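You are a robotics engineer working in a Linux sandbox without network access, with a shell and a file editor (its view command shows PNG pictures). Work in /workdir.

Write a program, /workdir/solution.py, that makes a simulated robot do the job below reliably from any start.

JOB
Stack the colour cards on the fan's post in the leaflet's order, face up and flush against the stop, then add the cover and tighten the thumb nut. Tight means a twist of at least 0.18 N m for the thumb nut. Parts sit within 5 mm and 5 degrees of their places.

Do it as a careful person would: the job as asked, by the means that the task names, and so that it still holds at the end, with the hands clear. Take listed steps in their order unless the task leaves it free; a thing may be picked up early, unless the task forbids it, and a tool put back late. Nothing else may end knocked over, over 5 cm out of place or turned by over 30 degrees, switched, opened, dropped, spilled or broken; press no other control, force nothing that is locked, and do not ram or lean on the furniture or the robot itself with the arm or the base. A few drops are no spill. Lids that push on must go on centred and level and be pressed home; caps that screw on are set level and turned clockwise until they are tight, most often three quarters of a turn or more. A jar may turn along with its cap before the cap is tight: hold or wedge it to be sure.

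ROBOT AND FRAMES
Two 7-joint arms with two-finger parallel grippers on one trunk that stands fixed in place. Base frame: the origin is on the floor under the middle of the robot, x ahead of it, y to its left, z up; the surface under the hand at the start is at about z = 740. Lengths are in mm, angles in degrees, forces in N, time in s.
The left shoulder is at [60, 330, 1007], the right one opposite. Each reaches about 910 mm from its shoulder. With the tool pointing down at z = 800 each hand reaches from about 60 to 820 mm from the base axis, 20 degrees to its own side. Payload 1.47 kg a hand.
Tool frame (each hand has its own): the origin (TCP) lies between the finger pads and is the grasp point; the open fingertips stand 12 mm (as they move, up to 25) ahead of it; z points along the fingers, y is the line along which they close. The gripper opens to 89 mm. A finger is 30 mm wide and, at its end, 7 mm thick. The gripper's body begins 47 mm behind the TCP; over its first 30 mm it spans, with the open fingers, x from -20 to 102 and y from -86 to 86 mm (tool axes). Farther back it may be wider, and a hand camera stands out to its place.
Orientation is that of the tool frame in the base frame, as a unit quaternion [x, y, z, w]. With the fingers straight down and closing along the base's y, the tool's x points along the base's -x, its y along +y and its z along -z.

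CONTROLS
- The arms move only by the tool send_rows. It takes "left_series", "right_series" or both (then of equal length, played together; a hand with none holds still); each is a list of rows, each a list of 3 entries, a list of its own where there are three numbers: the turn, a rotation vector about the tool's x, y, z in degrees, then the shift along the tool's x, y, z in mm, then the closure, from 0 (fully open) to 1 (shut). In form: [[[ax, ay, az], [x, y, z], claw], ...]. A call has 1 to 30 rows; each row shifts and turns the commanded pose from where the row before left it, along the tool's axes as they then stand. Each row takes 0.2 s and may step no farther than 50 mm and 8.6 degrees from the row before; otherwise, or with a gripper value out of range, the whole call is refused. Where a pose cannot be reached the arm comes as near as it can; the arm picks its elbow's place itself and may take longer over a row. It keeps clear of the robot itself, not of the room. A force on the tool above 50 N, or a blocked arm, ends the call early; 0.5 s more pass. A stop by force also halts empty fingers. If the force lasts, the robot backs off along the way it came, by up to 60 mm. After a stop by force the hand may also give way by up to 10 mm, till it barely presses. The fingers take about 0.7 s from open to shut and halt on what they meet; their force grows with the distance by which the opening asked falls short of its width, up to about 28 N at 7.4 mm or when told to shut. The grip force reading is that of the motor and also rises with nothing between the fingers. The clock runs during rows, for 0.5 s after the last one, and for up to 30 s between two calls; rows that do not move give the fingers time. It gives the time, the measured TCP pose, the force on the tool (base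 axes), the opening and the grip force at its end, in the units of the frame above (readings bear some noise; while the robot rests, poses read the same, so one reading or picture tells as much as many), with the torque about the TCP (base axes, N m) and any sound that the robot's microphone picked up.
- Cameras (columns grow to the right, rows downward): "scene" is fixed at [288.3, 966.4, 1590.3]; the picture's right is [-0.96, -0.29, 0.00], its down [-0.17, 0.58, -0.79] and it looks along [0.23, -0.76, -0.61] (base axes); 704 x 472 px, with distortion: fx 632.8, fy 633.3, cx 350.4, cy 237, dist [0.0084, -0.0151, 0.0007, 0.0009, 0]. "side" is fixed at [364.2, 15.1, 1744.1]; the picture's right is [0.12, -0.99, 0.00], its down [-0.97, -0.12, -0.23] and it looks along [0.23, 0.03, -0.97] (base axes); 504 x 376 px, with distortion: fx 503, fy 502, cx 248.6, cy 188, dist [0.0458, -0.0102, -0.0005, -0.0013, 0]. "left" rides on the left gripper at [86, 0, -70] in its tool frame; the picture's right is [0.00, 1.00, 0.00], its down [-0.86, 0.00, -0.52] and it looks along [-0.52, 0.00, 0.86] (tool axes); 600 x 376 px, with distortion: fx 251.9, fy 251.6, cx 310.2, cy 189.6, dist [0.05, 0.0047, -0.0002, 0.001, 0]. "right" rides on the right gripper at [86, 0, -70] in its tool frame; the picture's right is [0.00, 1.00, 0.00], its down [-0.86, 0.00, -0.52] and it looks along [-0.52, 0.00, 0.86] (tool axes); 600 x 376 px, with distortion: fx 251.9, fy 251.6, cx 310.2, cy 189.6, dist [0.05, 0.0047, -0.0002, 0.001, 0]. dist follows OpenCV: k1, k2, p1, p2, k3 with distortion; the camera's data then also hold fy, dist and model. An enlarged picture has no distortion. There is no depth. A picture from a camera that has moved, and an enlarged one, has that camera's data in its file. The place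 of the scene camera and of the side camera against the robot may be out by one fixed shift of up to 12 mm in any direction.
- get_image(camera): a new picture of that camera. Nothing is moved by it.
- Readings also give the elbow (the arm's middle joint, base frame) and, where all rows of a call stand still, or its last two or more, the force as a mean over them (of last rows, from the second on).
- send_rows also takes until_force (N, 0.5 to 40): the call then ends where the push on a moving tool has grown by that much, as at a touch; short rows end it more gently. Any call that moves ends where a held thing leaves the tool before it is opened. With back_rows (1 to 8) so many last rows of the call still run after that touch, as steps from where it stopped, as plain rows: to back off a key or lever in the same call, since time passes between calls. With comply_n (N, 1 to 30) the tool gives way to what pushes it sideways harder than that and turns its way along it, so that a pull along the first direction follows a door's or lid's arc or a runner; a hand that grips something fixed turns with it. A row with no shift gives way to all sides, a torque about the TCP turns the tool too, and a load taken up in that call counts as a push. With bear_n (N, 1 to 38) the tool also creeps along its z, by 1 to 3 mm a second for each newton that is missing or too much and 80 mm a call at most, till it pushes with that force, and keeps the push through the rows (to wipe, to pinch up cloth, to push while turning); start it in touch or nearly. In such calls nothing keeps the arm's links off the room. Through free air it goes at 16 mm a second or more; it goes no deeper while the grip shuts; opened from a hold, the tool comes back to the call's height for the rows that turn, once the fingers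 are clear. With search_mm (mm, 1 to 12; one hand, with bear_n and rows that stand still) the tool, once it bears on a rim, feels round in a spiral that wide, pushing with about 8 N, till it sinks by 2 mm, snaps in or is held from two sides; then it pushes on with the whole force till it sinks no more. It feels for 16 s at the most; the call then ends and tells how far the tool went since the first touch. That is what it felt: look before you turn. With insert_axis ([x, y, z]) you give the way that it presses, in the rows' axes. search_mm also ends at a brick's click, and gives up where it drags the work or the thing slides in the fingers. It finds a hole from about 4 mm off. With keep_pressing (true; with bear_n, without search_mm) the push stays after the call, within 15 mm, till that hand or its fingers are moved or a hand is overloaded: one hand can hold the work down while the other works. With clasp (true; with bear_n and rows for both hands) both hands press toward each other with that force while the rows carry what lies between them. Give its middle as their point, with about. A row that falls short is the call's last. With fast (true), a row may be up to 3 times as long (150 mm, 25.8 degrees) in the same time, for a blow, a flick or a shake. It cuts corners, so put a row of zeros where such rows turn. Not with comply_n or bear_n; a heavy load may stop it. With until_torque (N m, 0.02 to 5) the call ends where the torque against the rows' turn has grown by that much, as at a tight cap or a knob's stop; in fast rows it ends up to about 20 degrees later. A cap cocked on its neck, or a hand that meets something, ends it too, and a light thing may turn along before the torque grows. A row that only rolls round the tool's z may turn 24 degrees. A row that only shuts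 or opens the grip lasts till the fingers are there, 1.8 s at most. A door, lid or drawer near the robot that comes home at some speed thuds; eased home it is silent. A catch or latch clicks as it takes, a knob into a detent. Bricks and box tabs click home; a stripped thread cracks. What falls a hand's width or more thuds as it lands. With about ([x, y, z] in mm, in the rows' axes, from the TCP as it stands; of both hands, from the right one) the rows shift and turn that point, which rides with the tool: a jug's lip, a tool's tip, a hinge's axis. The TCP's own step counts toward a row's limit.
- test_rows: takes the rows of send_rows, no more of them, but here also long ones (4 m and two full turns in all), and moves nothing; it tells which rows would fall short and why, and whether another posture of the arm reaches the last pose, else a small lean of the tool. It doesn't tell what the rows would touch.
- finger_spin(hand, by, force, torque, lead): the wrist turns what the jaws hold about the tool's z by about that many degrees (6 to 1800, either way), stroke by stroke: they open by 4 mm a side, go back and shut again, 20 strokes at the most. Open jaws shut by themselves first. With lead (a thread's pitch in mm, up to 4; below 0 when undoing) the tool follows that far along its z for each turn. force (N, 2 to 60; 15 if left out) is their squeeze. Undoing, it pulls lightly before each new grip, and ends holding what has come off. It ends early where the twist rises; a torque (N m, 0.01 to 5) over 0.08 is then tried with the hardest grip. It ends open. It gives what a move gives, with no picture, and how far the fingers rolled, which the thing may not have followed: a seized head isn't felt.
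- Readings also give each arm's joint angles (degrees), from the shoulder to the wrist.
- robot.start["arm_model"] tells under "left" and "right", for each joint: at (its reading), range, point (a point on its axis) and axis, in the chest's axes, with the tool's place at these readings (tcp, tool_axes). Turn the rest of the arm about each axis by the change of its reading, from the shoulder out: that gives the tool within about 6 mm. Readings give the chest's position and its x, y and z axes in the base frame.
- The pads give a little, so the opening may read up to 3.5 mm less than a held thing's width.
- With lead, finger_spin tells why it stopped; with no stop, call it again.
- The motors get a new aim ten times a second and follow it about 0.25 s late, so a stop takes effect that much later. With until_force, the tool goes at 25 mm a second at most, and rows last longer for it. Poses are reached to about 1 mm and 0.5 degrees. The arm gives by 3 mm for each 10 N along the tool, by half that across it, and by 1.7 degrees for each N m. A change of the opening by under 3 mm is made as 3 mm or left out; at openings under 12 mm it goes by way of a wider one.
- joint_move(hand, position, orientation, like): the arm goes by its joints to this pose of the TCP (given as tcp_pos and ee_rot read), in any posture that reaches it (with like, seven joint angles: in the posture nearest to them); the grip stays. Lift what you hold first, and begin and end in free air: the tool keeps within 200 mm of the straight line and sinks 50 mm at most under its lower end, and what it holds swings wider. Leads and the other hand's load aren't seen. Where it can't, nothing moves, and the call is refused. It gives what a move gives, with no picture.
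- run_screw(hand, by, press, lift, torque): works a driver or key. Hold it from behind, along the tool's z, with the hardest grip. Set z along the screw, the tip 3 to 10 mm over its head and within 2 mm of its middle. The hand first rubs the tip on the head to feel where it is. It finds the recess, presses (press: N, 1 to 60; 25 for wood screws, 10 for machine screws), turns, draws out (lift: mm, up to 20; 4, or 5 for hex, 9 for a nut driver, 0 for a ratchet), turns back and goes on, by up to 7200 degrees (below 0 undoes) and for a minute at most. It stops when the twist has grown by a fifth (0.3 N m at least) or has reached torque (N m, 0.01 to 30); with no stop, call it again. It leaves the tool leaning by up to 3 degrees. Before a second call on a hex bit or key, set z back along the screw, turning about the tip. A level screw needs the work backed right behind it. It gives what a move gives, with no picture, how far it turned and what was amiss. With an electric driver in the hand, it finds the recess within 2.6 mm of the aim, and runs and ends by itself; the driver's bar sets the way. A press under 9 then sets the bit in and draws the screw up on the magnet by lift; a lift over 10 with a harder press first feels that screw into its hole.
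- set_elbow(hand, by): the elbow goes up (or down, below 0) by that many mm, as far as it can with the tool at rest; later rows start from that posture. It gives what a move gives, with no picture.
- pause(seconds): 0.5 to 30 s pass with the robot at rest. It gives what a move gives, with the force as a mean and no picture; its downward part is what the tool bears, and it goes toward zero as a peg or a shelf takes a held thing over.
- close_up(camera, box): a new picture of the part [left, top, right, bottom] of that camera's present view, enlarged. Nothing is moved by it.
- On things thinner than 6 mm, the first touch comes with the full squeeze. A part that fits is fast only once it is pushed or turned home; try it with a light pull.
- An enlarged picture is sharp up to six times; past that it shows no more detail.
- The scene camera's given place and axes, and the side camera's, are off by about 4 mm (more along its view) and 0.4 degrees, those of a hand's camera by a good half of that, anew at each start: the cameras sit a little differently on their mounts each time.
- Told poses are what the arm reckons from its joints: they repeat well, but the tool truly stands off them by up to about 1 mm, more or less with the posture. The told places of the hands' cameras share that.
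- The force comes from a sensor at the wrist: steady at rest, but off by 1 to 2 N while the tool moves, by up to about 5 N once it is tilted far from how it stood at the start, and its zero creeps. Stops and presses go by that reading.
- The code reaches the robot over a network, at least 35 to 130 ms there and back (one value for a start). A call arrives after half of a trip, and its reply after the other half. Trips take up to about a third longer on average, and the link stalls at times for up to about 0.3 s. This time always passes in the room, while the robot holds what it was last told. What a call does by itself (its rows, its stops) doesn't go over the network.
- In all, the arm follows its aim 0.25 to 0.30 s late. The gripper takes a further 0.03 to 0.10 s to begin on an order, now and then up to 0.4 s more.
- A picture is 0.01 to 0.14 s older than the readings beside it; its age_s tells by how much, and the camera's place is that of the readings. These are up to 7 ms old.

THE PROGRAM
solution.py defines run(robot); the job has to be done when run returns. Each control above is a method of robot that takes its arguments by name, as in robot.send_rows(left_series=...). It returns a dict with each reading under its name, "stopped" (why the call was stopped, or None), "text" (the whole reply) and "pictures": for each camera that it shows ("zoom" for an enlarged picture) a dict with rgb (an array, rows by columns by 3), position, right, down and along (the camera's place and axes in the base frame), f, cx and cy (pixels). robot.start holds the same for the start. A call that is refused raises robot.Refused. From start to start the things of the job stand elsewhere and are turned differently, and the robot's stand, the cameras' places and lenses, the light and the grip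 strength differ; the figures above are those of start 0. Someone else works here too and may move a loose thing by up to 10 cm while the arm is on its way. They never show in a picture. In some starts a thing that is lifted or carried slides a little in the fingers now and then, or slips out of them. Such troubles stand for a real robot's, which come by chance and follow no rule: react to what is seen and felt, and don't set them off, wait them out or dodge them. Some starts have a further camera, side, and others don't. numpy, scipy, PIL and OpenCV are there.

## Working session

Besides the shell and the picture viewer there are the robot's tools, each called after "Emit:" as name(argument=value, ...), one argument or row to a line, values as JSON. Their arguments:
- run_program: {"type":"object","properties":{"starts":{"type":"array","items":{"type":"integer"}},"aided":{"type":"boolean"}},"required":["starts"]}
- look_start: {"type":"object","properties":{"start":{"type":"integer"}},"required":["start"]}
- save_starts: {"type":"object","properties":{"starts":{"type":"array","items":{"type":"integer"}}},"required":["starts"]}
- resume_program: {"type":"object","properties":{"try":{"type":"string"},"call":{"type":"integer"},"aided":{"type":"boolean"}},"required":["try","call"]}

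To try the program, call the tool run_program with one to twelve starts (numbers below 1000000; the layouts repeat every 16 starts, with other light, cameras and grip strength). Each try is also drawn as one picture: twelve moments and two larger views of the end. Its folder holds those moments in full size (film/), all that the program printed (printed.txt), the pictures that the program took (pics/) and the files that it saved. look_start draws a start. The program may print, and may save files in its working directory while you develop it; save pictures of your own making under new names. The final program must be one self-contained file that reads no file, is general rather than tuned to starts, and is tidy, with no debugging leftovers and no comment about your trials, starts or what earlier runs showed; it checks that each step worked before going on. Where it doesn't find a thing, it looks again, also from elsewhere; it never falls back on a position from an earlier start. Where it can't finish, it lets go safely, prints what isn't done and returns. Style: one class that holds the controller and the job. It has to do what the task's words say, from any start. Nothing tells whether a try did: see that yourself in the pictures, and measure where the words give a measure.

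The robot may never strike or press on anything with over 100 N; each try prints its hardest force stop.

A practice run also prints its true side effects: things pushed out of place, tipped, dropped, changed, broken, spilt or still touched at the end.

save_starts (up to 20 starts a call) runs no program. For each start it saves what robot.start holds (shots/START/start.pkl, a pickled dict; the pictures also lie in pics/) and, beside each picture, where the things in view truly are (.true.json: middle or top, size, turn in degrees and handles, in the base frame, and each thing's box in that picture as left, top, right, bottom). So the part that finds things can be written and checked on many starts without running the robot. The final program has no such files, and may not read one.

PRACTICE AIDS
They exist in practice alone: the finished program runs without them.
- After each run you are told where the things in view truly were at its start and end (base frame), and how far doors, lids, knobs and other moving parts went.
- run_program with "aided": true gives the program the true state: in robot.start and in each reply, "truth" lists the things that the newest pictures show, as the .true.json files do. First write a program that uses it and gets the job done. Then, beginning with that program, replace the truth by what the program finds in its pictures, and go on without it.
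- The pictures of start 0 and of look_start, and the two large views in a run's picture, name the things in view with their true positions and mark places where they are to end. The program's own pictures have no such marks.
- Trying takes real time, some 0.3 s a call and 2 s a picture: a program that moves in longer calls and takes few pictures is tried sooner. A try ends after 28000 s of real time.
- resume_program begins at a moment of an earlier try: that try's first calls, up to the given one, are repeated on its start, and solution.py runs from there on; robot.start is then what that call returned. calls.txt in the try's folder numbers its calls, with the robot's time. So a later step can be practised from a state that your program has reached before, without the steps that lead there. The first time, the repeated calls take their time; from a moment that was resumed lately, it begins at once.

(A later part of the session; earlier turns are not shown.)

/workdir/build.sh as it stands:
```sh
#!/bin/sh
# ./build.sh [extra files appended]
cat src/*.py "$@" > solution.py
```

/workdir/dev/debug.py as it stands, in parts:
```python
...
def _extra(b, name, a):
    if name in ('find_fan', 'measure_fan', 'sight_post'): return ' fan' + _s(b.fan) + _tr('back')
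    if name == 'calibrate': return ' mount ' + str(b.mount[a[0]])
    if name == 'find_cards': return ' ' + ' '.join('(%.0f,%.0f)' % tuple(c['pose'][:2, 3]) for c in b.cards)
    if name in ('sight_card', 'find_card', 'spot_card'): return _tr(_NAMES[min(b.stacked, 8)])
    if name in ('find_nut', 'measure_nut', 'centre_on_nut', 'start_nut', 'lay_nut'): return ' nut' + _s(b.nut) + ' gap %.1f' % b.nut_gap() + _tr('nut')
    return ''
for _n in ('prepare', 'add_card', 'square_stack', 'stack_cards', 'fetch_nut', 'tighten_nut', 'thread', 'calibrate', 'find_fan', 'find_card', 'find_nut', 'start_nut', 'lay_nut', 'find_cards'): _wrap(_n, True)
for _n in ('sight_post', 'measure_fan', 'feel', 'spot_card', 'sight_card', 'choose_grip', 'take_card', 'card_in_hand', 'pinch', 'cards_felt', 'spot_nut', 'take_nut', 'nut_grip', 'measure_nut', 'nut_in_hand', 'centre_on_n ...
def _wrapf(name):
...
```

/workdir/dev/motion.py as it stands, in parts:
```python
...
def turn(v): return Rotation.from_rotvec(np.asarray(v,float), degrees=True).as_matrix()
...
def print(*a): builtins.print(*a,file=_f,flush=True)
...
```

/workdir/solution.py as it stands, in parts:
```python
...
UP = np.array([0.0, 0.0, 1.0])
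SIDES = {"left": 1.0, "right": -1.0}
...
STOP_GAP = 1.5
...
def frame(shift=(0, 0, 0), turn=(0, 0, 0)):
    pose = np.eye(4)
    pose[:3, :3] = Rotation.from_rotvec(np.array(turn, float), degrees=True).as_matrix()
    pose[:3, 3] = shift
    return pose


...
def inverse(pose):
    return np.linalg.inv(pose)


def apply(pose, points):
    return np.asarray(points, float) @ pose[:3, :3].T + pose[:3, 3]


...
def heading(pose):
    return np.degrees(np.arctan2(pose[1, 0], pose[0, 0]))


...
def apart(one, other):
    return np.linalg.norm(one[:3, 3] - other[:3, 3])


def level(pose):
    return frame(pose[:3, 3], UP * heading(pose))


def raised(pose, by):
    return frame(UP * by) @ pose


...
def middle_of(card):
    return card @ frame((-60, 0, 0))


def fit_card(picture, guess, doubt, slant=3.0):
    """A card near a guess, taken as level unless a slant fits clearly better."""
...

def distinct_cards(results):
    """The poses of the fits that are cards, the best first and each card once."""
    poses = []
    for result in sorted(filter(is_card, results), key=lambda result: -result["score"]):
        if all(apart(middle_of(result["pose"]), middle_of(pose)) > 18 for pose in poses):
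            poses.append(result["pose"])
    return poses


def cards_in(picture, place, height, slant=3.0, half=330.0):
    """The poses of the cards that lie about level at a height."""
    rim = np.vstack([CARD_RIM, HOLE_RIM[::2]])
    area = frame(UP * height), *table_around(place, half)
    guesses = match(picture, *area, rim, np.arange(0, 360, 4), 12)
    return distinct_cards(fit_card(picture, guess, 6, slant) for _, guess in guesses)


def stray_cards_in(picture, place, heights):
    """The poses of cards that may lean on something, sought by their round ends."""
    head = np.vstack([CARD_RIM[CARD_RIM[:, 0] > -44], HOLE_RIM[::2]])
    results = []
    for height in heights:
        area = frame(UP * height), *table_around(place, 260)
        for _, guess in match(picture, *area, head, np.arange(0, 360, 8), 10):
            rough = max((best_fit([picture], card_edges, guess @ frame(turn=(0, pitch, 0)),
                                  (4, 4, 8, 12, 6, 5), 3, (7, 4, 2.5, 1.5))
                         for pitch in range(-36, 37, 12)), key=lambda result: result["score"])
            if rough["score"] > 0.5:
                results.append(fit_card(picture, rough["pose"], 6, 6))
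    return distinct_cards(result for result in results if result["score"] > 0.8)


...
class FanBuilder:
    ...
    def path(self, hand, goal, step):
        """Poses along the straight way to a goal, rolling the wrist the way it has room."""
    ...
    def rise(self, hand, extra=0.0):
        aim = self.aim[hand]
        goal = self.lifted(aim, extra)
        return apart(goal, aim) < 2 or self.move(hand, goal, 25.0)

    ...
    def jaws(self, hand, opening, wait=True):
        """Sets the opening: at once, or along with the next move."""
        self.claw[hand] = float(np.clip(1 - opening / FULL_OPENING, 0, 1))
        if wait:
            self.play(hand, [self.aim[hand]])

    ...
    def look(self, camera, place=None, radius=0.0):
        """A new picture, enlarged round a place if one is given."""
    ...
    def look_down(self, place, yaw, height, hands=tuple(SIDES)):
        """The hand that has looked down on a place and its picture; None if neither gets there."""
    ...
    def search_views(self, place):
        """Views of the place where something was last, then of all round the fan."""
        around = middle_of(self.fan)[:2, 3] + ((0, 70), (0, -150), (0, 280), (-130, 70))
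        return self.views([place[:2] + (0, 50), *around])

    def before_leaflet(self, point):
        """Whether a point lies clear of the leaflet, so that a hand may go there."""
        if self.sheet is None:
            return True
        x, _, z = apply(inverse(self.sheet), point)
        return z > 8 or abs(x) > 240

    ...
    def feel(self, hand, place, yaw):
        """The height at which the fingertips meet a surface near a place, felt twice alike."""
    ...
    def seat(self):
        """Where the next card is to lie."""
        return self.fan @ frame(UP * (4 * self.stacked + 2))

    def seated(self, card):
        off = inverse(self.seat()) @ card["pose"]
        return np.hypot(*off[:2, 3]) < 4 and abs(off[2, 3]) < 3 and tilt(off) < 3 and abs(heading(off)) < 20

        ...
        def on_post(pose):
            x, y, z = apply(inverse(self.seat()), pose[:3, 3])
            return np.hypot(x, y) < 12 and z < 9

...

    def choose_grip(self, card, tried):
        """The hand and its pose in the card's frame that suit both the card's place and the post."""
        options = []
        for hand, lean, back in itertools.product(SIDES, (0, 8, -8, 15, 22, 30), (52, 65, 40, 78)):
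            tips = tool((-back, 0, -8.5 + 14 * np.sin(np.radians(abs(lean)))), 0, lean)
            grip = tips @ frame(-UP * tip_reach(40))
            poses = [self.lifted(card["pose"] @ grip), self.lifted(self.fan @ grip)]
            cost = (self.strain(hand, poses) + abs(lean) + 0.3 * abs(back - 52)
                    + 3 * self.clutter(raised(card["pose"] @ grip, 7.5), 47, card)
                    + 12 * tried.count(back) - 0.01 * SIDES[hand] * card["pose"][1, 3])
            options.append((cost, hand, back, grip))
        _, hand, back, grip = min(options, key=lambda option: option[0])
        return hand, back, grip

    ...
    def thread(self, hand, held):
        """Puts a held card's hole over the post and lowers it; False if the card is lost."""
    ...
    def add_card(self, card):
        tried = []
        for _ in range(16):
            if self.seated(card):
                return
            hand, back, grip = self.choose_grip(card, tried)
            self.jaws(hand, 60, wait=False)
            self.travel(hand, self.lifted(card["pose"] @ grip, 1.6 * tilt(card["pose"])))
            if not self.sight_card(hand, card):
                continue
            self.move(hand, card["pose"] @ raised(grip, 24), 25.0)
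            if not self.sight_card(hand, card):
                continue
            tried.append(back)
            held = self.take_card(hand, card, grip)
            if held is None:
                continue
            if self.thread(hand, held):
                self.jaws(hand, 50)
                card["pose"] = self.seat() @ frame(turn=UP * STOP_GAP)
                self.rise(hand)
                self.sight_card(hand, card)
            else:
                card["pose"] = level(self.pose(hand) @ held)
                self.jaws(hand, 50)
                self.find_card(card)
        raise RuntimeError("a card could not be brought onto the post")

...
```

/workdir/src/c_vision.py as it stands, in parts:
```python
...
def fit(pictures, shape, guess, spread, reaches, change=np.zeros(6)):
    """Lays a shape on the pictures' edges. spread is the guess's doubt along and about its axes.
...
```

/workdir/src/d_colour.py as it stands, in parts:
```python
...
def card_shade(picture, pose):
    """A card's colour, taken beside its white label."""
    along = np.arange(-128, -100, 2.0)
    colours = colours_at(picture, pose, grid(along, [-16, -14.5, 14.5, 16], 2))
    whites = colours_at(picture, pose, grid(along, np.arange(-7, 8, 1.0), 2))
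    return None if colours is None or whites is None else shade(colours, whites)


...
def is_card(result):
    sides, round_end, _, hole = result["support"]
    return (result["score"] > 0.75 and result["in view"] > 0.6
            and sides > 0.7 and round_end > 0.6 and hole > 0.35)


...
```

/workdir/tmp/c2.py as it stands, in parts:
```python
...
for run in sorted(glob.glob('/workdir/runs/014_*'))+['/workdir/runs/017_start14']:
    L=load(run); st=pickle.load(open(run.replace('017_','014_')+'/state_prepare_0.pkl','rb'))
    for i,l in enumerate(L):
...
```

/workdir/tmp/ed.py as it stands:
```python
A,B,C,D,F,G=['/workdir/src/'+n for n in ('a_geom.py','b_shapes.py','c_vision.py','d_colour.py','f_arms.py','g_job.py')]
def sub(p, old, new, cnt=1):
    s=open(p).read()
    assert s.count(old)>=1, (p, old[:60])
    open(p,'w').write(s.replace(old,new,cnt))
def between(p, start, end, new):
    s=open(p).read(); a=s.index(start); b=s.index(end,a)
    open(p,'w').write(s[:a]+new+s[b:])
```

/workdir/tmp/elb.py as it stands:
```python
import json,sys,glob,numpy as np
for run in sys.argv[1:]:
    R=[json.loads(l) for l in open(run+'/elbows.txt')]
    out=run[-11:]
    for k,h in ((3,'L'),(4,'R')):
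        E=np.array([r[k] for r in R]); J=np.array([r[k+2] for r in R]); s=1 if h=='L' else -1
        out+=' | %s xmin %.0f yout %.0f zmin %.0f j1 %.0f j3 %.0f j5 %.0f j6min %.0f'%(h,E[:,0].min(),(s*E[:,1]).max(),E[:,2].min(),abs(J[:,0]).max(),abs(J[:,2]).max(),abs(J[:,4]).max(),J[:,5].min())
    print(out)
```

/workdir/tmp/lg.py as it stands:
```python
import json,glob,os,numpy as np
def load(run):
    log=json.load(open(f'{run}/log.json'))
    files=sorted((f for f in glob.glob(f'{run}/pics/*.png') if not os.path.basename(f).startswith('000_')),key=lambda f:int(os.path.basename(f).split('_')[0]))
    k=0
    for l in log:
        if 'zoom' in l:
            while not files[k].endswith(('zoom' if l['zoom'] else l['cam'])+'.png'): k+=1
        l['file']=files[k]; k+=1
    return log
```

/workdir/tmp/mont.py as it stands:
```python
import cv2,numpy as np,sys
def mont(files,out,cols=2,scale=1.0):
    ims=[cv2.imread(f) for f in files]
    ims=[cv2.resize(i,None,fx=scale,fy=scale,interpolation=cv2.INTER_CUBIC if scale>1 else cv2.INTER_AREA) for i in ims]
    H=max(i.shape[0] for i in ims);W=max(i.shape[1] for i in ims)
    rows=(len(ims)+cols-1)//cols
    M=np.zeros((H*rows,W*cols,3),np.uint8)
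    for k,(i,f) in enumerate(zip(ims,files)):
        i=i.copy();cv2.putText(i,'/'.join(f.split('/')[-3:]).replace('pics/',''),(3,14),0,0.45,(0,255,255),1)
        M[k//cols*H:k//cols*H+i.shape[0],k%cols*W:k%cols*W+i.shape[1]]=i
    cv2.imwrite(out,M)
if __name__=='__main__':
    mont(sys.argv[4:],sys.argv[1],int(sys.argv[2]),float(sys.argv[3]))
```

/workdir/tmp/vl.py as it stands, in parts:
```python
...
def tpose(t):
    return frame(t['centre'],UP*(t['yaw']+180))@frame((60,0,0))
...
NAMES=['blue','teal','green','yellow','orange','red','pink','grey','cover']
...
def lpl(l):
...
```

Emit:
resume_program(
  try="014_start14",
  call=294,
  aided=true,
)

```text
start 14: the program ran to its end; ended at 602 s after 87 calls; force stops 0; side effects: none; picture: runs/018_start14/film.png
truly, at the start (base frame, mm): blue colour card middle [604.0, -205.0, 763.0], turned -90.0 degrees; teal colour card middle [676.0, 245.0, 763.0], turned -90.0 degrees; green colour card middle [748.0, -205.0, 763.0], turned -90.0 degrees; yellow colour card middle [532.0, 245.0, 763.0], turned -90.0 degrees; orange colour card middle [748.0, 245.0, 763.0], turned -90.0 degrees; red colour card middle [676.0, -205.0, 763.0], turned -90.0 degrees; pink colour card middle [604.0, 245.0, 763.0], turned -90.0 degrees; grey colour card middle [532.0, -205.0, 763.0], turned -90.0 degrees; fan cover middle [735.0, 20.0, 763.0], turned -90.0 degrees; thumb nut middle [477.0, -13.0, 752.0], turned -100.0 degrees; fan back middle [630.0, 20.0, 779.0], turned -90.0 degrees; colour fan board middle [640.0, 20.0, 750.0], turned -90.0 degrees; grey t-shirt middle [602.0, 548.0, 781.0], its own corners (two of the hem, then the upper outer ends) [[734.0, 547.0, 743.0], [587.0, 524.0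, 742.0], [699.0, 653.0, 741.0], [687.0, 482.0, 741.0]], the middle of its top edge [473.0, 573.0, 747.0], 13% lying open
truly, at the end (base frame, mm): pink colour card middle [630.0, 20.0, 786.0], turned -90.0 degrees; grey colour card middle [630.0, 21.0, 790.0], turned -90.0 degrees; fan cover middle [630.0, 20.0, 794.0], turned -90.0 degrees; thumb nut middle [477.0, -13.0, 752.0], turned -100.0 degrees; grey t-shirt middle [602.0, 548.0, 781.0], its own corners (two of the hem, then the upper outer ends) [[734.0, 547.0, 743.0], [587.0, 524.0, 742.0], [699.0, 653.0, 741.0], [687.0, 482.0, 741.0]], the middle of its top edge [473.0, 573.0, 747.0], 13% lying open
```

```bash
cd /workdir && R=$(ls -d runs/018_*); grep -v "^ *#\|best_fit" $R/out.txt | cut -c1-200 | head -50; python3 tmp/elb.py $R
```

```text
find_card [card<633.0 53.0 837.0 h91.0 t0.0>] t=444
  .stray_cards_in -> [<733.9 79.9 764.7 h90.3 t0.1> <614.3 -19.7 821.7 h81.8 t27.9> <630.6 79.6 791.8 h90.9 t1.8> <882.2 -25.1 776.7 h95.8 t8.0> <865.1 -15.0 796.3 h94.3 t1.6> <596.5 -142.0 755.2 h-98
 spot_card[pic [634.05  43.01] card<614.3 -19.7 821.7 h81.8 t27.9>] -> True TRUE grey [607.0, -73.0, 792.0] y-98.0 t28
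 .fit_card -> fit<614.1 -19.2 822.0 h81.7 t28.5> s0.98 [0.96 1.   1.   1.  ] v1.00
find_card -> None TRUE grey [607.0, -73.0, 792.0] y-98.0 t28
add_card [card<614.1 -19.2 822.0 h81.7 t28.5>] t=475
 choose_grip[card<614.1 -19.2 822.0 h81.7 t28.5> []] -> [right 52 <-52.0 0.0 15.7 h0.0 t180.0>]
  .fit_card -> fit<614.3 -20.0 822.6 h81.6 t28.6> s0.95 [0.93 0.92 1.   1.  ] v1.00
 sight_card[right card<614.3 -20.0 822.6 h81.6 t28.6>] -> True TRUE grey [607.0, -73.0, 792.0] y-98.0 t28
  .fit_card -> fit<614.6 -20.0 821.1 h81.6 t28.4> s0.97 [0.98 1.   1.   0.92] v1.00
 sight_card[right card<614.6 -20.0 821.1 h81.6 t28.4>] -> True TRUE grey [607.0, -73.0, 792.0] y-98.0 t28
 take_card[right card<614.6 -20.0 821.1 h81.6 t28.4> <-52.0 0.0 15.7 h0.0 t180.0>] -> <51.9 -0.7 16.3 h-0.2 t179.8>
 thread [right <51.9 -0.7 16.3 h-0.2 t179.8>] t=486
  card_in_hand[right <51.9 -0.7 16.3 h-0.2 t179.8>] -> <52.6 -0.2 16.2 h-0.1 t179.4>
  sight_post[right] -> True fan<630.6 80.9 760.9 h90.0 t0.0> TRUE back [630.0, 20.0, 779.0] y-90.0 t0
  card_in_hand[right <52.6 -0.2 16.2 h-0.1 t179.4>] -> <52.2 0.0 16.3 h-0.0 t179.1>
 thread -> True
  .fit_card -> fit<630.4 81.8 791.3 h91.4 t0.2> s0.95 [1.   1.   1.   0.75] v1.00
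 sight_card[right card<630.4 81.8 791.3 h91.4 t0.2>] -> True TRUE grey [632.0, 21.0, 791.0] y-88.0 t0
add_card -> None
@@ add_card calls=32
add_card [card<734.7 85.7 765.3 h90.1 t0.1>] t=496
 choose_grip[card<734.7 85.7 765.3 h90.1 t0.1> []] -> [right 65 <-77.1 0.0 19.4 h0.0 t150.0>]
  .fit_card -> fit<735.1 80.8 763.7 h89.9 t0.0> s0.96 [1.   1.   1.   0.83] v1.00
 sight_card[right card<735.1 80.8 763.7 h89.9 t0.0>] -> True TRUE cover [735.0, 20.0, 763.0] y-90.0 t0
  .fit_card -> fit<735.5 80.6 763.6 h89.9 t0.0> s1.00 [1. 1. 1. 1.] v1.00
   .stray_cards_in -> [<735.5 80.6 763.6 h89.9 t0.0> <631.3 81.2 791.3 h91.6 t0.2>]
  spot_card[pic [735.13  80.84 763.67] card<735.1 80.8 763.7 h89.9 t0.0>] -> False TRUE cover [735.0, 20.0, 763.0] y-90.0 t0
  find_card [card<735.1 80.8 763.7 h89.9 t0.0>] t=501
    .stray_cards_in -> [<734.1 80.4 765.0 h90.3 t0.1> <630.6 80.9 792.2 h91.3 t0.1> <726.5 85.2 787.5 h92.3 t9.8> <883.8 -27.0 775.1 h93.1 t6.3>]
   spot_card[pic [735.02  70.84] card<734.1 80.4 765.0 h90.3 t0.1>] -> True TRUE cover [735.0, 20.0, 763.0] y-90.0 t0
   .fit_card -> fit<734.1 79.9 764.5 h90.2 t0.1> s1.00 [1. 1. 1. 1.] v1.00
  find_card -> None TRUE cover [735.0, 20.0, 763.0] y-90.0 t0
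 sight_card[right card<734.1 79.9 764.5 h90.2 t0.1>] -> False TRUE cover [735.0, 20.0, 763.0] y-90.0 t0
 choose_grip[card<734.1 79.9 764.5 h90.2 t0.1> []] -> [right 52 <-64.1 0.0 19.4 h0.0 t150.0>]
  .fit_card -> fit<735.3 80.9 764.0 h89.9 t0.0> s0.94 [1.   1.   1.   0.67] v1.00
 sight_card[right card<735.3 80.9 764.0 h89.9 t0.0>] -> True TRUE cover [735.0, 20.0, 763.0] y-90.0 t0
  .fit_card -> fit<735.3 80.4 764.0 h89.8 t0.0> s0.96 [1. 1. 0. 1.] v0.88
 sight_card[right card<735.3 80.4 764.0 h89.8 t0.0>] -> True TRUE cover [735.0, 20.0, 763.0] y-90.0 t0
 take_card[right card<735.3 80.4 764.0 h89.8 t0.0> <-64.1 0.0 19.4 h0.0 t150.0>] -> <45.8 -0.1 48.3 h0.1 t150.3>
 thread [right <45.8 -0.1 48.3 h0.1 t150.3>] t=554
  card_in_hand[right <45.8 -0.1 48.3 h0.1 t150.3>] -> <45.7 0.2 48.3 h0.2 t150.4>
  sight_post[right] -> True fan<630.9 80.5 760.9 h90.0 t0.0> TRUE back [630.0, 20.0, 779.0] y-90.0 t0
  card_in_hand[right <45.7 0.2 48.3 h0.2 t150.4>] -> <45.9 0.1 48.3 h0.3 t150.3>
 thread -> True
  .fit_card -> fit<630.7 80.9 794.8 h91.5 t0.1> s0.94 [1.   1.   1.   0.67] v1.00
 sight_card[right card<630.7 80.9 794.8 h91.5 t0.1>] -> True TRUE cover [632.0, 20.0, 794.0] y-88.0 t0
add_card -> None
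@@ add_card calls=68
square_stack [] t=566
018_start14 | L xmin 26 yout 329 zmin 1169 j1 22 j3 24 j5 15 j6min 55 | R xmin 47 yout 340 zmin 1058 j1 26 j3 24 j5 26 j6min 38
```

```bash
cd /workdir/tmp && cat > c3.py <<'E'
from vl import *
import collections
D=collections.defaultdict(list); wrong=[]; pair=collections.defaultdict(list); n=0
for run in sorted(glob.glob('/workdir/runs/01[34]_*'))+['/workdir/runs/018_start14']:
    try: st=pickle.load(open(run.replace('018_','014_')+'/state_prepare_0.pkl','rb'))
    except Exception: continue
    S=np.array([c['shade'] for c in st['cards']])
    for a in range(9):
        for b in range(a): pair[(NAMES[b],NAMES[a])].append(np.linalg.norm(S[a]-S[b]))
    for i,l in enumerate(load(run)):
        if l['tag']!='sight_card': continue
        k=l['stacked']; t=[t for t in l['truth'] if NAMES[k] in t['name'] and 'shirt' not in t['name']]
        if not t or t[0]['tilt']>3: continue
        p=lpl(l); r=fit([p],card_edges,tpose(t[0]),(3,3,3,.3,.3,1),(3,1.5,1))
        if not is_card(r): continue
        sh=card_shade(p,r['pose']); n+=1
        if sh is None: continue
        d=np.linalg.norm(S-sh,axis=1); D[NAMES[k]].append((d[k],np.linalg.norm((S-sh)[k,:2])))
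        if d.argmin()!=k: wrong.append((run[-11:],i,NAMES[k],NAMES[d.argmin()],sh,S[k],S[d.argmin()]))
print(n)
for k,v in D.items(): v=np.array(v); print(k,len(v),np.percentile(v[:,0],[50,95,100]).round(3)*100,'hue',np.percentile(v[:,1],[50,95,100]).round(3)*100)
print(sorted((round(min(v),3),k) for k,v in pair.items())[:7])
np.set_printoptions(precision=3)
for w in wrong: print(*w)
E
python3 c3.py
```

```text
527
blue 69 [1.1 3.6 5.7] hue [1.  2.9 4.7]
teal 55 [0.9 1.4 3.2] hue [0.4 1.1 3.1]
green 56 [1.3 3.  5.2] hue [1.1 2.  3.3]
yellow 54 [1.1 2.2 7.3] hue [1.1 2.2 6.9]
orange 58 [0.9 2.3 9.2] hue [0.9 2.2 8.4]
red 60 [2.  4.9 5.9] hue [1.8 4.5 5.5]
pink 57 [0.7 2.2 5.9] hue [0.7 2.  4.9]
grey 58 [0.5 3.3 6.2] hue [0.3 1.3 3.2]
cover 60 [0.3 1.5 9.9] hue [0.1 0.7 1.2]
[(np.float32(0.035), ('grey', 'cover')), (np.float32(0.066), ('pink', 'grey')), (np.float32(0.087), ('pink', 'cover')), (np.float32(0.092), ('orange', 'red')), (np.float32(0.113), ('blue', 'teal')), (np.float32(0.114), ('yellow', 'orange')), (np.float32(0.128), ('green', 'grey'))]
014_start14 49 orange yellow [0.102 0.16  0.177] [0.164 0.216 0.14 ] [0.044 0.218 0.178]
014_start14 68 pink cover [0.025 0.008 0.235] [0.07  0.026 0.202] [0.001 0.003 0.249]
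014_start14 73 cover grey [-0.001 -0.004  0.211] [0.001 0.003 0.249] [0.004 0.006 0.215]
/014_start8 83 cover grey [0.002 0.005 0.146] [0.001 0.004 0.244] [-0.001 -0.008  0.159]
018_start14 9 cover grey [-0.004 -0.007  0.205] [0.001 0.003 0.249] [0.004 0.006 0.215]
```

```bash
cd /workdir/tmp && python3 - <<'E'
from ed import *
between(D,'def distinct_cards(','def cards_in(','''def distinct_cards(picture, results):
    """The poses of the fits that are cards, the best first and one for each line of sight."""
    poses = []
    for result in sorted(filter(is_card, results), key=lambda result: -result["score"]):
        way = middle_of(result["pose"])[:3, 3] - picture["position"]
        way /= np.linalg.norm(way)
        if all(np.linalg.norm(np.cross(way, middle_of(pose)[:3, 3] - picture["position"])) > 20
               for pose in poses):
            poses.append(result["pose"])
    return poses


''')
sub(D,'distinct_cards(fit_card(picture, guess, 6, slant) for _, guess in guesses)','distinct_cards(picture, [fit_card(picture, guess, 6, slant) for _, guess in guesses])')
sub(D,'distinct_cards(result for result in results if result["score"] > 0.8)','distinct_cards(picture, [result for result in results if result["score"] > 0.8])')
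between(G,'    def seated(','    def choose_grip(','''    def on_post(self, pose):
        x, y, z = apply(inverse(self.seat()), pose[:3, 3])
        return np.hypot(x, y) < 12 and z < 9

    def stack_has_grown(self):
        """Whether the fingers feel one card more on the post than has been counted."""
        hand, = set(SIDES) - self.parked
        top = raised(self.seat(), 2)[:3, 3]
        height = self.feel(hand, top, heading(self.fan))
        return height is not None and abs(height - top[2]) < 2

    def looks_like(self, card, picture, pose):
        """Whether what lies at a pose has this card's colour, of those that may be in sight."""
        shade = card_shade(picture, pose)
        return shade is not None and card is min(
            self.cards[max(self.stacked - 1, 0):], key=lambda one: np.linalg.norm(one["shade"] - shade))

    def is_free(self, pose):
        """Whether a card at this pose is none of those that wait for a later turn."""
        return self.before_leaflet(pose[:3, 3]) and all(
            apart(middle_of(pose), middle_of(other["pose"])) > 15 or pose[2, 3] > other["pose"][2, 3] + 3
            and apart(pose, other["pose"]) > 8 for other in self.cards[self.stacked + 1:])

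    def spot_card(self, picture, place, card):
        """Seeks a card by its colour, wherever and however it has come to lie."""
        poses = [pose for pose in stray_cards_in(picture, place, self.fan[2, 3] + (-8, 14, 36, 58))
                 if self.is_free(pose) and self.looks_like(card, picture, pose)]
        pose = min(poses, key=self.on_post, default=None)
        if pose is None or self.on_post(pose) and not self.stack_has_grown():
            return False
        card["pose"] = pose
        return True

    def shows_card(self, picture, card, doubt):
        """Whether a card lies where it is thought to; if so, its pose is brought up to date."""
        result = fit_card(picture, card["pose"], doubt, doubt)
        shown = is_card(result) and apart(result["pose"], card["pose"]) < 3 * doubt
        if shown:
            card["pose"] = result["pose"]
        return shown

    def find_card(self, card):
        """Seeks a lost card until touch or a second look, from nearer, bears it out."""
        for hand, picture, place in self.search_views(middle_of(card["pose"])[:3, 3]):
            if not self.spot_card(picture, place, card):
                continue
            if self.on_post(card["pose"]):
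                return
            view = self.look_down(middle_of(card["pose"])[:3, 3], heading(self.aim[hand]), 180)
            if view is None or (self.shows_card(view[1], card, 7) and self.is_free(card["pose"])
                                and not self.on_post(card["pose"])):
                return
        raise RuntimeError("a card is not to be found face up")

    def sight_card(self, hand, card):
        """Looks whether a card still lies where it was, and seeks it if not."""
        picture = self.look(hand)
        if self.shows_card(picture, card, 4):
            return True
        if not self.spot_card(picture, card["pose"][:3, 3], card):
            self.find_card(card)
        return False

    def lies_on_stack(self, hand, card):
        """Whether the card just let go is on the stack; it is felt for if sight leaves a doubt."""
        picture = self.look(hand)
        card["pose"] = self.seat() @ frame(turn=UP * STOP_GAP)
        return (self.shows_card(picture, card, 4) and apart(card["pose"], self.seat()) < 2.8
                and self.looks_like(card, picture, card["pose"]) or self.stack_has_grown())

''')
sub(G,'''            if self.seated(card):
                return
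            hand, back''','''            if self.on_post(card["pose"]):
                return
            hand, back''')
between(G,'            if self.thread(hand, held):','        raise RuntimeError("a card could not be brought','''            threaded = self.thread(hand, held)
            card["pose"] = level(self.pose(hand) @ held)
            self.jaws(hand, 50)
            self.rise(hand)
            if threaded and self.lies_on_stack(hand, card):
                return
            self.find_card(card)
''')
sub('/workdir/dev/debug.py',"'cards_felt',","'stack_has_grown', 'lies_on_stack',")
sub('/workdir/dev/debug.py',"('sight_card', 'find_card', 'spot_card')","('sight_card', 'find_card', 'spot_card', 'lies_on_stack')")
E
cd .. && python3 - <<'E'
import sys; sys.path.insert(0,'/workdir/tmp')
from ed import *
between(G,'    def is_free(','    def spot_card(','''    def is_free(self, pose):
        """Whether a card at this pose is clear of the leaflet and not one that waits its turn."""
        return self.before_leaflet(pose[:3, 3]) and all(
            apart(pose, other["pose"]) > 10 for other in self.cards[self.stacked + 1:])

''')
E
./build.sh dev/debug.py dev/fault.py && python3 -c "import ast;ast.parse(open('solution.py').read())"
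```

```text
(no output)
```

Emit:
run_program(
  starts=[32,35,36,37,38,39,42,43,46,47],
  aided=true,
)

```text
start 32: the program ran to its end; ended at 710 s after 409 calls; force stops 0; side effects: none; picture: runs/019_start32/film.png
truly, at the start (base frame, mm): blue colour card middle [554.0, -205.0, 763.0], turned -90.0 degrees; teal colour card middle [626.0, 245.0, 763.0], turned -90.0 degrees; green colour card middle [698.0, -205.0, 763.0], turned -90.0 degrees; yellow colour card middle [482.0, 245.0, 763.0], turned -90.0 degrees; orange colour card middle [698.0, 245.0, 763.0], turned -90.0 degrees; red colour card middle [626.0, -205.0, 763.0], turned -90.0 degrees; pink colour card middle [554.0, 245.0, 763.0], turned -90.0 degrees; grey colour card middle [482.0, -205.0, 763.0], turned -90.0 degrees; fan cover middle [685.0, 20.0, 763.0], turned -90.0 degrees; thumb nut middle [512.0, 49.0, 759.0], turned -96.0 degrees; fan back middle [580.0, 20.0, 779.0], turned -90.0 degrees; colour fan board middle [590.0, 20.0, 750.0], turned -90.0 degrees
truly, at the end (base frame, mm): blue colour card middle [580.0, 21.0, 763.0], turned -89.0 degrees; teal colour card middle [580.0, 21.0, 767.0], turned -89.0 degrees; green colour card middle [580.0, 21.0, 771.0], turned -89.0 degrees; yellow colour card middle [580.0, 21.0, 775.0], turned -89.0 degrees; orange colour card middle [580.0, 21.0, 779.0], turned -89.0 degrees; red colour card middle [581.0, 21.0, 783.0], turned -89.0 degrees; pink colour card middle [581.0, 21.0, 787.0], turned -90.0 degrees; grey colour card middle [580.0, 21.0, 791.0], turned -89.0 degrees; fan cover middle [580.0, 21.0, 795.0], turned -90.0 degrees; thumb nut middle [580.0, 80.0, 804.0], turned -130.0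 degrees; grey t-shirt middle [553.0, 548.0, 781.0], its own corners (two of the hem, then the upper outer ends) [[684.0, 547.0, 743.0], [537.0, 524.0, 742.0], [650.0, 652.0, 741.0], [638.0, 481.0, 741.0]], the middle of its top edge [423.0, 573.0, 747.0], 13% lying open; fan back middle [580.0, 20.0, 779.0], turned -90.0 degrees

start 35: the program ran to its end; ended at 725 s after 326 calls; force stops 0; side effects: none; picture: runs/019_start35/film.png
truly, at the start (base frame, mm): blue colour card middle [504.0, -205.0, 763.0], turned -90.0 degrees; teal colour card middle [576.0, 245.0, 763.0], turned -90.0 degrees; green colour card middle [648.0, -205.0, 763.0], turned -90.0 degrees; yellow colour card middle [432.0, 245.0, 763.0], turned -90.0 degrees; orange colour card middle [648.0, 245.0, 763.0], turned -90.0 degrees; red colour card middle [576.0, -205.0, 763.0], turned -90.0 degrees; pink colour card middle [504.0, 245.0, 763.0], turned -90.0 degrees; grey colour card middle [432.0, -205.0, 763.0], turned -90.0 degrees; fan cover middle [635.0, 20.0, 763.0], turned -90.0 degrees; thumb nut middle [379.0, -25.0, 750.0], turned -32.0 degrees; fan back middle [530.0, 20.0, 779.0], turned -90.0 degrees; colour fan board middle [540.0, 20.0, 750.0], turned -90.0 degrees
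truly, at the end (base frame, mm): blue colour card middle [533.0, 19.0, 763.0], turned -88.0 degrees; teal colour card middle [532.0, 20.0, 767.0], turned -89.0 degrees; green colour card middle [533.0, 19.0, 771.0], turned -88.0 degrees; yellow colour card middle [532.0, 19.0, 775.0], turned -88.0 degrees; orange colour card middle [532.0, 20.0, 779.0], turned -89.0 degrees; red colour card middle [533.0, 20.0, 783.0], turned -88.0 degrees; pink colour card middle [499.0, 55.0, 770.0], turned -88.0 degrees; grey colour card middle [432.0, -205.0, 763.0], turned -90.0 degrees; fan cover middle [635.0, 20.0, 763.0], turned -90.0 degrees; thumb nut middle [379.0, -25.0, 750.0], turned -32.0 degrees; grey t-shirt middle [502.0, 548.0, 781.0], its own corners (two of the hem, then the upper outer ends) [[634.0, 547.0, 743.0], [487.0, 524.0, 742.0], [599.0, 653.0, 741.0], [587.0, 482.0, 741.0]], the middle of its top edge [373.0, 573.0, 747.0], 13% lying open; fan back middle [530.0, 20.0, 779.0], turned -90.0 degrees; colour fan board middle [540.0, 20.0, 750.0], turned -90.0 degrees
Stopped with 6 of 9 cards on the post: a card is not to be found face up.
Not done: stack the cards and the cover; bring the stack flush against the stop; tighten the thumb nut.

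start 36: the program ran to its end; ended at 716 s after 351 calls; force stops 0; side effects: none; picture: runs/019_start36/film.png
truly, at the start (base frame, mm): blue colour card middle [604.0, -205.0, 763.0], turned -90.0 degrees; teal colour card middle [676.0, 245.0, 763.0], turned -90.0 degrees; green colour card middle [748.0, -205.0, 763.0], turned -90.0 degrees; yellow colour card middle [532.0, 245.0, 763.0], turned -90.0 degrees; orange colour card middle [748.0, 245.0, 763.0], turned -90.0 degrees; red colour card middle [676.0, -205.0, 763.0], turned -90.0 degrees; pink colour card middle [604.0, 245.0, 763.0], turned -90.0 degrees; grey colour card middle [532.0, -205.0, 763.0], turned -90.0 degrees; fan cover middle [735.0, 20.0, 763.0], turned -90.0 degrees; thumb nut middle [564.0, -77.0, 759.0], turned 54.0 degrees; grey t-shirt middle [602.0, 548.0, 781.0], its own corners (two of the hem, then the upper outer ends) [[734.0, 547.0, 743.0], [587.0, 524.0, 742.0], [699.0, 653.0, 741.0], [687.0, 482.0, 741.0]], the middle of its top edge [473.0, 573.0, 747.0], 13% lying open; fan back middle [630.0, 20.0, 779.0], turned -90.0 degrees; colour fan board middle [640.0, 20.0, 750.0], turned -90.0 degrees
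truly, at the end (base frame, mm): blue colour card middle [631.0, 20.0, 763.0], turned -89.0 degrees; teal colour card middle [632.0, 20.0, 767.0], turned -89.0 degrees; green colour card middle [631.0, 20.0, 771.0], turned -89.0 degrees; yellow colour card middle [632.0, 20.0, 775.0], turned -89.0 degrees; orange colour card middle [632.0, 20.0, 779.0], turned -89.0 degrees; red colour card middle [632.0, 20.0, 783.0], turned -89.0 degrees; pink colour card middle [633.0, 20.0, 787.0], turned -88.0 degrees; grey colour card middle [591.0, -67.0, 774.0], turned -88.0 degrees; fan cover middle [735.0, 20.0, 763.0], turned -90.0 degrees; thumb nut middle [564.0, -77.0, 759.0], turned 54.0 degrees; grey t-shirt middle [602.0, 548.0, 781.0], its own corners (two of the hem, then the upper outer ends) [[734.0, 547.0, 743.0], [587.0, 524.0, 742.0], [699.0, 653.0, 741.0], [687.0, 482.0, 741.0]], the middle of its top edge [473.0, 573.0, 747.0], 13% lying open
Stopped with 7 of 9 cards on the post: a card is not to be found face up.
Not done: stack the cards and the cover; bring the stack flush against the stop; tighten the thumb nut.

start 37: the program ran to its end; ended at 724 s after 437 calls; force stops 0; side effects: none; picture: runs/019_start37/film.png
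truly, at the start (base frame, mm): blue colour card middle [604.0, -105.0, 763.0], turned -90.0 degrees; teal colour card middle [676.0, 345.0, 763.0], turned -90.0 degrees; green colour card middle [748.0, -105.0, 763.0], turned -90.0 degrees; yellow colour card middle [532.0, 345.0, 763.0], turned -90.0 degrees; orange colour card middle [748.0, 345.0, 763.0], turned -90.0 degrees; red colour card middle [676.0, -105.0, 763.0], turned -90.0 degrees; pink colour card middle [604.0, 345.0, 763.0], turned -90.0 degrees; grey colour card middle [532.0, -105.0, 763.0], turned -90.0 degrees; fan cover middle [735.0, 120.0, 763.0], turned -90.0 degrees; thumb nut middle [496.0, 60.0, 759.0], turned 10.0 degrees; fan back middle [630.0, 120.0, 779.0], turned -90.0 degrees; colour fan board middle [640.0, 120.0, 750.0], turned -90.0 degrees
truly, at the end (base frame, mm): blue colour card middle [630.0, 119.0, 763.0], turned -90.0 degrees; teal colour card middle [630.0, 119.0, 767.0], turned -90.0 degrees; green colour card middle [630.0, 119.0, 771.0], turned -90.0 degrees; yellow colour card middle [630.0, 119.0, 775.0], turned -90.0 degrees; orange colour card middle [630.0, 119.0, 779.0], turned -90.0 degrees; red colour card middle [630.0, 119.0, 783.0], turned -90.0 degrees; pink colour card middle [630.0, 119.0, 787.0], turned -90.0 degrees; grey colour card middle [630.0, 119.0, 791.0], turned -90.0 degrees; fan cover middle [630.0, 119.0, 795.0], turned -90.0 degrees; thumb nut middle [630.0, 179.0, 804.0], turned -14.0 degrees; grey t-shirt middle [603.0, 648.0, 781.0], its own corners (two of the hem, then the upper outer ends) [[734.0, 647.0, 743.0], [587.0, 624.0, 742.0], [700.0, 752.0, 741.0], [688.0, 581.0, 741.0]], the middle of its top edge [473.0, 673.0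, 747.0], 13% lying open

start 38: the program ran to its end; ended at 718 s after 419 calls; force stops 0; side effects: none; picture: runs/019_start38/film.png
truly, at the start (base frame, mm): blue colour card middle [454.0, -155.0, 763.0], turned -90.0 degrees; teal colour card middle [526.0, 295.0, 763.0], turned -90.0 degrees; green colour card middle [598.0, -155.0, 763.0], turned -90.0 degrees; yellow colour card middle [382.0, 295.0, 763.0], turned -90.0 degrees; orange colour card middle [598.0, 295.0, 763.0], turned -90.0 degrees; red colour card middle [526.0, -155.0, 763.0], turned -90.0 degrees; pink colour card middle [454.0, 295.0, 763.0], turned -90.0 degrees; grey colour card middle [382.0, -155.0, 763.0], turned -90.0 degrees; fan cover middle [585.0, 70.0, 763.0], turned -90.0 degrees; thumb nut middle [348.0, 13.0, 759.0], turned -142.0 degrees; fan back middle [480.0, 70.0, 779.0], turned -90.0 degrees; colour fan board middle [490.0, 70.0, 750.0], turned -90.0 degrees; leaflet middle [774.0, -19.0, 873.0], turned -85.0 degrees
truly, at the end (base frame, mm): blue colour card middle [480.0, 70.0, 763.0], turned -90.0 degrees; teal colour card middle [480.0, 70.0, 767.0], turned -90.0 degrees; green colour card middle [480.0, 70.0, 771.0], turned -90.0 degrees; yellow colour card middle [480.0, 70.0, 775.0], turned -90.0 degrees; orange colour card middle [480.0, 70.0, 779.0], turned -90.0 degrees; red colour card middle [480.0, 70.0, 783.0], turned -90.0 degrees; pink colour card middle [480.0, 70.0, 787.0], turned -90.0 degrees; grey colour card middle [480.0, 70.0, 791.0], turned -90.0 degrees; fan cover middle [480.0, 70.0, 795.0], turned -90.0 degrees; thumb nut middle [480.0, 130.0, 804.0], turned 162.0 degrees; grey t-shirt middle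 [453.0, 598.0, 781.0], its own corners (two of the hem, then the upper outer ends) [[584.0, 597.0, 743.0], [437.0, 574.0, 742.0], [550.0, 702.0, 741.0], [538.0, 531.0, 741.0]], the middle of its top edge [323.0, 623.0, 747.0], 13% lying open; fan back middle [480.0, 70.0, 779.0], turned -90.0 degrees; colour fan board middle [490.0, 70.0, 750.0], turned -90.0 degrees; leaflet middle [774.0, -19.0, 873.0], turned -85.0 degrees

start 39: the program ran to its end; ended at 690 s after 413 calls; force stops 0; side effects: none; picture: runs/019_start39/film.png
truly, at the start (base frame, mm): blue colour card middle [604.0, -255.0, 763.0], turned -90.0 degrees; teal colour card middle [676.0, 195.0, 763.0], turned -90.0 degrees; green colour card middle [748.0, -255.0, 763.0], turned -90.0 degrees; yellow colour card middle [532.0, 195.0, 763.0], turned -90.0 degrees; orange colour card middle [748.0, 195.0, 763.0], turned -90.0 degrees; red colour card middle [676.0, -255.0, 763.0], turned -90.0 degrees; pink colour card middle [604.0, 195.0, 763.0], turned -90.0 degrees; grey colour card middle [532.0, -255.0, 763.0], turned -90.0 degrees; fan cover middle [735.0, -30.0, 763.0], turned -90.0 degrees; thumb nut middle [506.0, -59.0, 759.0], turned 166.0 degrees; fan back middle [630.0, -30.0, 779.0], turned -90.0 degrees; colour fan board middle [640.0, -30.0, 750.0], turned -90.0 degrees; grey t-shirt middle [602.0, 498.0, 781.0], its own corners (two of the hem, then the upper outer ends) [[734.0, 497.0, 743.0], [587.0, 474.0, 742.0], [699.0, 603.0, 741.0], [687.0, 432.0, 741.0]], the middle of its top edge [473.0, 523.0, 747.0], 13% lying open
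truly, at the end (base frame, mm): blue colour card middle [630.0, -30.0, 763.0], turned -90.0 degrees; teal colour card middle [630.0, -29.0, 767.0], turned -90.0 degrees; green colour card middle [630.0, -30.0, 771.0], turned -90.0 degrees; yellow colour card middle [630.0, -30.0, 775.0], turned -90.0 degrees; orange colour card middle [630.0, -30.0, 779.0], turned -90.0 degrees; red colour card middle [630.0, -30.0, 783.0], turned -90.0 degrees; pink colour card middle [630.0, -30.0, 787.0], turned -90.0 degrees; grey colour card middle [630.0, -30.0, 791.0], turned -90.0 degrees; fan cover middle [630.0, -30.0, 795.0], turned -90.0 degrees; thumb nut middle [630.0, 31.0, 804.0], turned 118.0 degrees; grey t-shirt middle [602.0, 498.0, 781.0], its own corners (two of the hem, then the upper outer ends) [[734.0, 497.0, 743.0], [587.0, 474.0, 742.0], [699.0, 603.0, 741.0], [687.0, 432.0, 741.0]], the middle of its top edge [473.0, 523.0, 747.0], 13% lying open

start 42: the program ran to its end; ended at 473 s after 350 calls; force stops 0; side effects: none; picture: runs/019_start42/film.png
truly, at the start (base frame, mm): blue colour card middle [504.0, -305.0, 763.0], turned -90.0 degrees; teal colour card middle [576.0, 145.0, 763.0], turned -90.0 degrees; green colour card middle [648.0, -305.0, 763.0], turned -90.0 degrees; yellow colour card middle [432.0, 145.0, 763.0], turned -90.0 degrees; orange colour card middle [648.0, 145.0, 763.0], turned -90.0 degrees; red colour card middle [576.0, -305.0, 763.0], turned -90.0 degrees; pink colour card middle [504.0, 145.0, 763.0], turned -90.0 degrees; grey colour card middle [432.0, -305.0, 763.0], turned -90.0 degrees; fan cover middle [635.0, -80.0, 763.0], turned -90.0 degrees; thumb nut middle [425.0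, -124.0, 759.0], turned 19.0 degrees; fan back middle [530.0, -80.0, 779.0], turned -90.0 degrees; colour fan board middle [540.0, -80.0, 750.0], turned -90.0 degrees
truly, at the end (base frame, mm): blue colour card middle [532.0, -80.0, 763.0], turned -89.0 degrees; teal colour card middle [531.0, -80.0, 767.0], turned -88.0 degrees; green colour card middle [532.0, -80.0, 771.0], turned -89.0 degrees; yellow colour card middle [499.0, -45.0, 766.0], turned -89.0 degrees; orange colour card middle [648.0, 145.0, 763.0], turned -90.0 degrees; red colour card middle [576.0, -305.0, 763.0], turned -90.0 degrees; pink colour card middle [504.0, 145.0, 763.0], turned -90.0 degrees; grey colour card middle [432.0, -305.0, 763.0], turned -90.0 degrees; fan cover middle [635.0, -80.0, 763.0], turned -90.0 degrees; thumb nut middle [425.0, -124.0, 759.0], turned 19.0 degrees; grey t-shirt middle [502.0, 448.0, 781.0], its own corners (two of the hem, then the upper outer ends) [[634.0, 447.0, 743.0], [487.0, 424.0, 742.0], [599.0, 553.0, 741.0], [588.0, 382.0, 741.0]], the middle of its top edge [373.0, 473.0, 747.0], 13% lying open; fan back middle [530.0, -80.0, 779.0], turned -90.0 degrees; colour fan board middle [540.0, -80.0, 750.0], turned -90.0 degrees
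Stopped with 3 of 9 cards on the post: a card could not be brought onto the post.
Not done: stack the cards and the cover; bring the stack flush against the stop; tighten the thumb nut.

start 43: the program ran to its end; ended at 785 s after 462 calls; force stops 0; side effects: none; picture: runs/019_start43/film.png
truly, at the start (base frame, mm): blue colour card middle [504.0, -305.0, 763.0], turned -90.0 degrees; teal colour card middle [576.0, 145.0, 763.0], turned -90.0 degrees; green colour card middle [648.0, -305.0, 763.0], turned -90.0 degrees; yellow colour card middle [432.0, 145.0, 763.0], turned -90.0 degrees; orange colour card middle [648.0, 145.0, 763.0], turned -90.0 degrees; red colour card middle [576.0, -305.0, 763.0], turned -90.0 degrees; pink colour card middle [504.0, 145.0, 763.0], turned -90.0 degrees; grey colour card middle [432.0, -305.0, 763.0], turned -90.0 degrees; fan cover middle [635.0, -80.0, 763.0], turned -90.0 degrees; thumb nut middle [460.0, -103.0, 759.0], turned -93.0 degrees; fan back middle [530.0, -80.0, 779.0], turned -90.0 degrees; colour fan board middle [540.0, -80.0, 750.0], turned -90.0 degrees; grey t-shirt middle [502.0, 448.0, 781.0], its own corners (two of the hem, then the upper outer ends) [[634.0, 447.0, 743.0], [487.0, 424.0, 742.0], [599.0, 553.0, 741.0], [588.0, 382.0, 741.0]], the middle of its top edge [373.0, 473.0, 747.0], 13% lying open
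truly, at the end (base frame, mm): blue colour card middle [530.0, -80.0, 763.0], turned -89.0 degrees; teal colour card middle [530.0, -80.0, 767.0], turned -89.0 degrees; green colour card middle [530.0, -80.0, 771.0], turned -89.0 degrees; yellow colour card middle [530.0, -80.0, 775.0], turned -89.0 degrees; orange colour card middle [530.0, -80.0, 779.0], turned -89.0 degrees; red colour card middle [530.0, -80.0, 783.0], turned -89.0 degrees; pink colour card middle [530.0, -80.0, 787.0], turned -89.0 degrees; grey colour card middle [530.0, -80.0, 791.0], turned -89.0 degrees; fan cover middle [530.0, -80.0, 795.0], turned -89.0 degrees; thumb nut middle [530.0, -20.0, 804.0], turned -9.0 degrees; grey t-shirt middle [502.0, 448.0, 781.0], its own corners (two of the hem, then the upper outer ends) [[634.0, 447.0, 743.0], [487.0, 424.0, 742.0], [599.0, 553.0, 741.0], [588.0, 382.0, 741.0]], the middle of its top edge [373.0, 473.0, 747.0], 13% lying open; fan back middle [530.0, -80.0, 779.0], turned -90.0 degrees; colour fan board middle [540.0, -80.0, 750.0], turned -90.0 degrees

start 46: the program ran to its end; ended at 786 s after 465 calls; force stops 0; side effects: none; picture: runs/019_start46/film.png
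truly, at the start (base frame, mm): blue colour card middle [604.0, -205.0, 763.0], turned -90.0 degrees; teal colour card middle [676.0, 245.0, 763.0], turned -90.0 degrees; green colour card middle [748.0, -205.0, 763.0], turned -90.0 degrees; yellow colour card middle [532.0, 245.0, 763.0], turned -90.0 degrees; orange colour card middle [748.0, 245.0, 763.0], turned -90.0 degrees; red colour card middle [676.0, -205.0, 763.0], turned -90.0 degrees; pink colour card middle [604.0, 245.0, 763.0], turned -90.0 degrees; grey colour card middle [532.0, -205.0, 763.0], turned -90.0 degrees; fan cover middle [735.0, 20.0, 763.0], turned -90.0 degrees; thumb nut middle [477.0, -13.0, 752.0], turned -100.0 degrees; fan back middle [630.0, 20.0, 779.0], turned -90.0 degrees; colour fan board middle [640.0, 20.0, 750.0], turned -90.0 degrees
truly, at the end (base frame, mm): blue colour card middle [630.0, 21.0, 763.0], turned -89.0 degrees; teal colour card middle [630.0, 21.0, 767.0], turned -90.0 degrees; green colour card middle [630.0, 21.0, 771.0], turned -89.0 degrees; yellow colour card middle [630.0, 21.0, 775.0], turned -89.0 degrees; orange colour card middle [630.0, 21.0, 779.0], turned -89.0 degrees; red colour card middle [630.0, 21.0, 783.0], turned -89.0 degrees; pink colour card middle [630.0, 21.0, 787.0], turned -89.0 degrees; grey colour card middle [630.0, 21.0, 791.0], turned -89.0 degrees; fan cover middle [630.0, 21.0, 795.0], turned -89.0 degrees; thumb nut middle [630.0, 81.0, 804.0], turned -56.0 degrees; grey t-shirt middle [602.0, 548.0, 781.0], its own corners (two of the hem, then the upper outer ends) [[734.0, 547.0, 743.0], [587.0, 524.0, 742.0], [699.0, 653.0, 741.0], [687.0, 482.0, 741.0]], the middle of its top edge [473.0, 573.0, 747.0],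 13% lying open

start 47: the program ran to its end; ended at 575 s after 456 calls; force stops 0; side effects: none; picture: runs/019_start47/film.png
truly, at the start (base frame, mm): blue colour card middle [604.0, -155.0, 763.0], turned -90.0 degrees; teal colour card middle [676.0, 295.0, 763.0], turned -90.0 degrees; green colour card middle [748.0, -155.0, 763.0], turned -90.0 degrees; yellow colour card middle [532.0, 295.0, 763.0], turned -90.0 degrees; orange colour card middle [748.0, 295.0, 763.0], turned -90.0 degrees; red colour card middle [676.0, -155.0, 763.0], turned -90.0 degrees; pink colour card middle [604.0, 295.0, 763.0], turned -90.0 degrees; grey colour card middle [532.0, -155.0, 763.0], turned -90.0 degrees; fan cover middle [735.0, 70.0, 763.0], turned -90.0 degrees; thumb nut middle [524.0, 14.0, 759.0], turned -102.0 degrees; fan back middle [630.0, 70.0, 779.0], turned -90.0 degrees; colour fan board middle [640.0, 70.0, 750.0], turned -90.0 degrees
truly, at the end (base frame, mm): blue colour card middle [590.0, 73.0, 768.0], turned -81.0 degrees; teal colour card middle [591.0, 72.0, 773.0], turned -79.0 degrees; green colour card middle [591.0, 72.0, 777.0], turned -79.0 degrees; yellow colour card middle [591.0, 73.0, 780.0], turned -78.0 degrees; orange colour card middle [597.0, 75.0, 785.0], turned -71.0 degrees; red colour card middle [598.0, 76.0, 790.0], turned -70.0 degrees; pink colour card middle [597.0, 76.0, 794.0], turned -69.0 degrees; grey colour card middle [597.0, 76.0, 797.0], turned -70.0 degrees; fan cover middle [734.0, 70.0, 763.0], turned -90.0 degrees; thumb nut middle [524.0, 14.0, 759.0], turned -102.0 degrees; grey t-shirt middle [602.0, 598.0, 781.0], its own corners (two of the hem, then the upper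 outer ends) [[734.0, 597.0, 743.0], [587.0, 574.0, 742.0], [699.0, 703.0, 741.0], [687.0, 532.0, 741.0]], the middle of its top edge [473.0, 623.0, 747.0], 13% lying open; fan back middle [578.0, 71.0, 783.0], turned -90.0 degrees
Stopped with 8 of 9 cards on the post: the fan's back was not found.
Not done: stack the cards and the cover; bring the stack flush against the stop; tighten the thumb nut.
```

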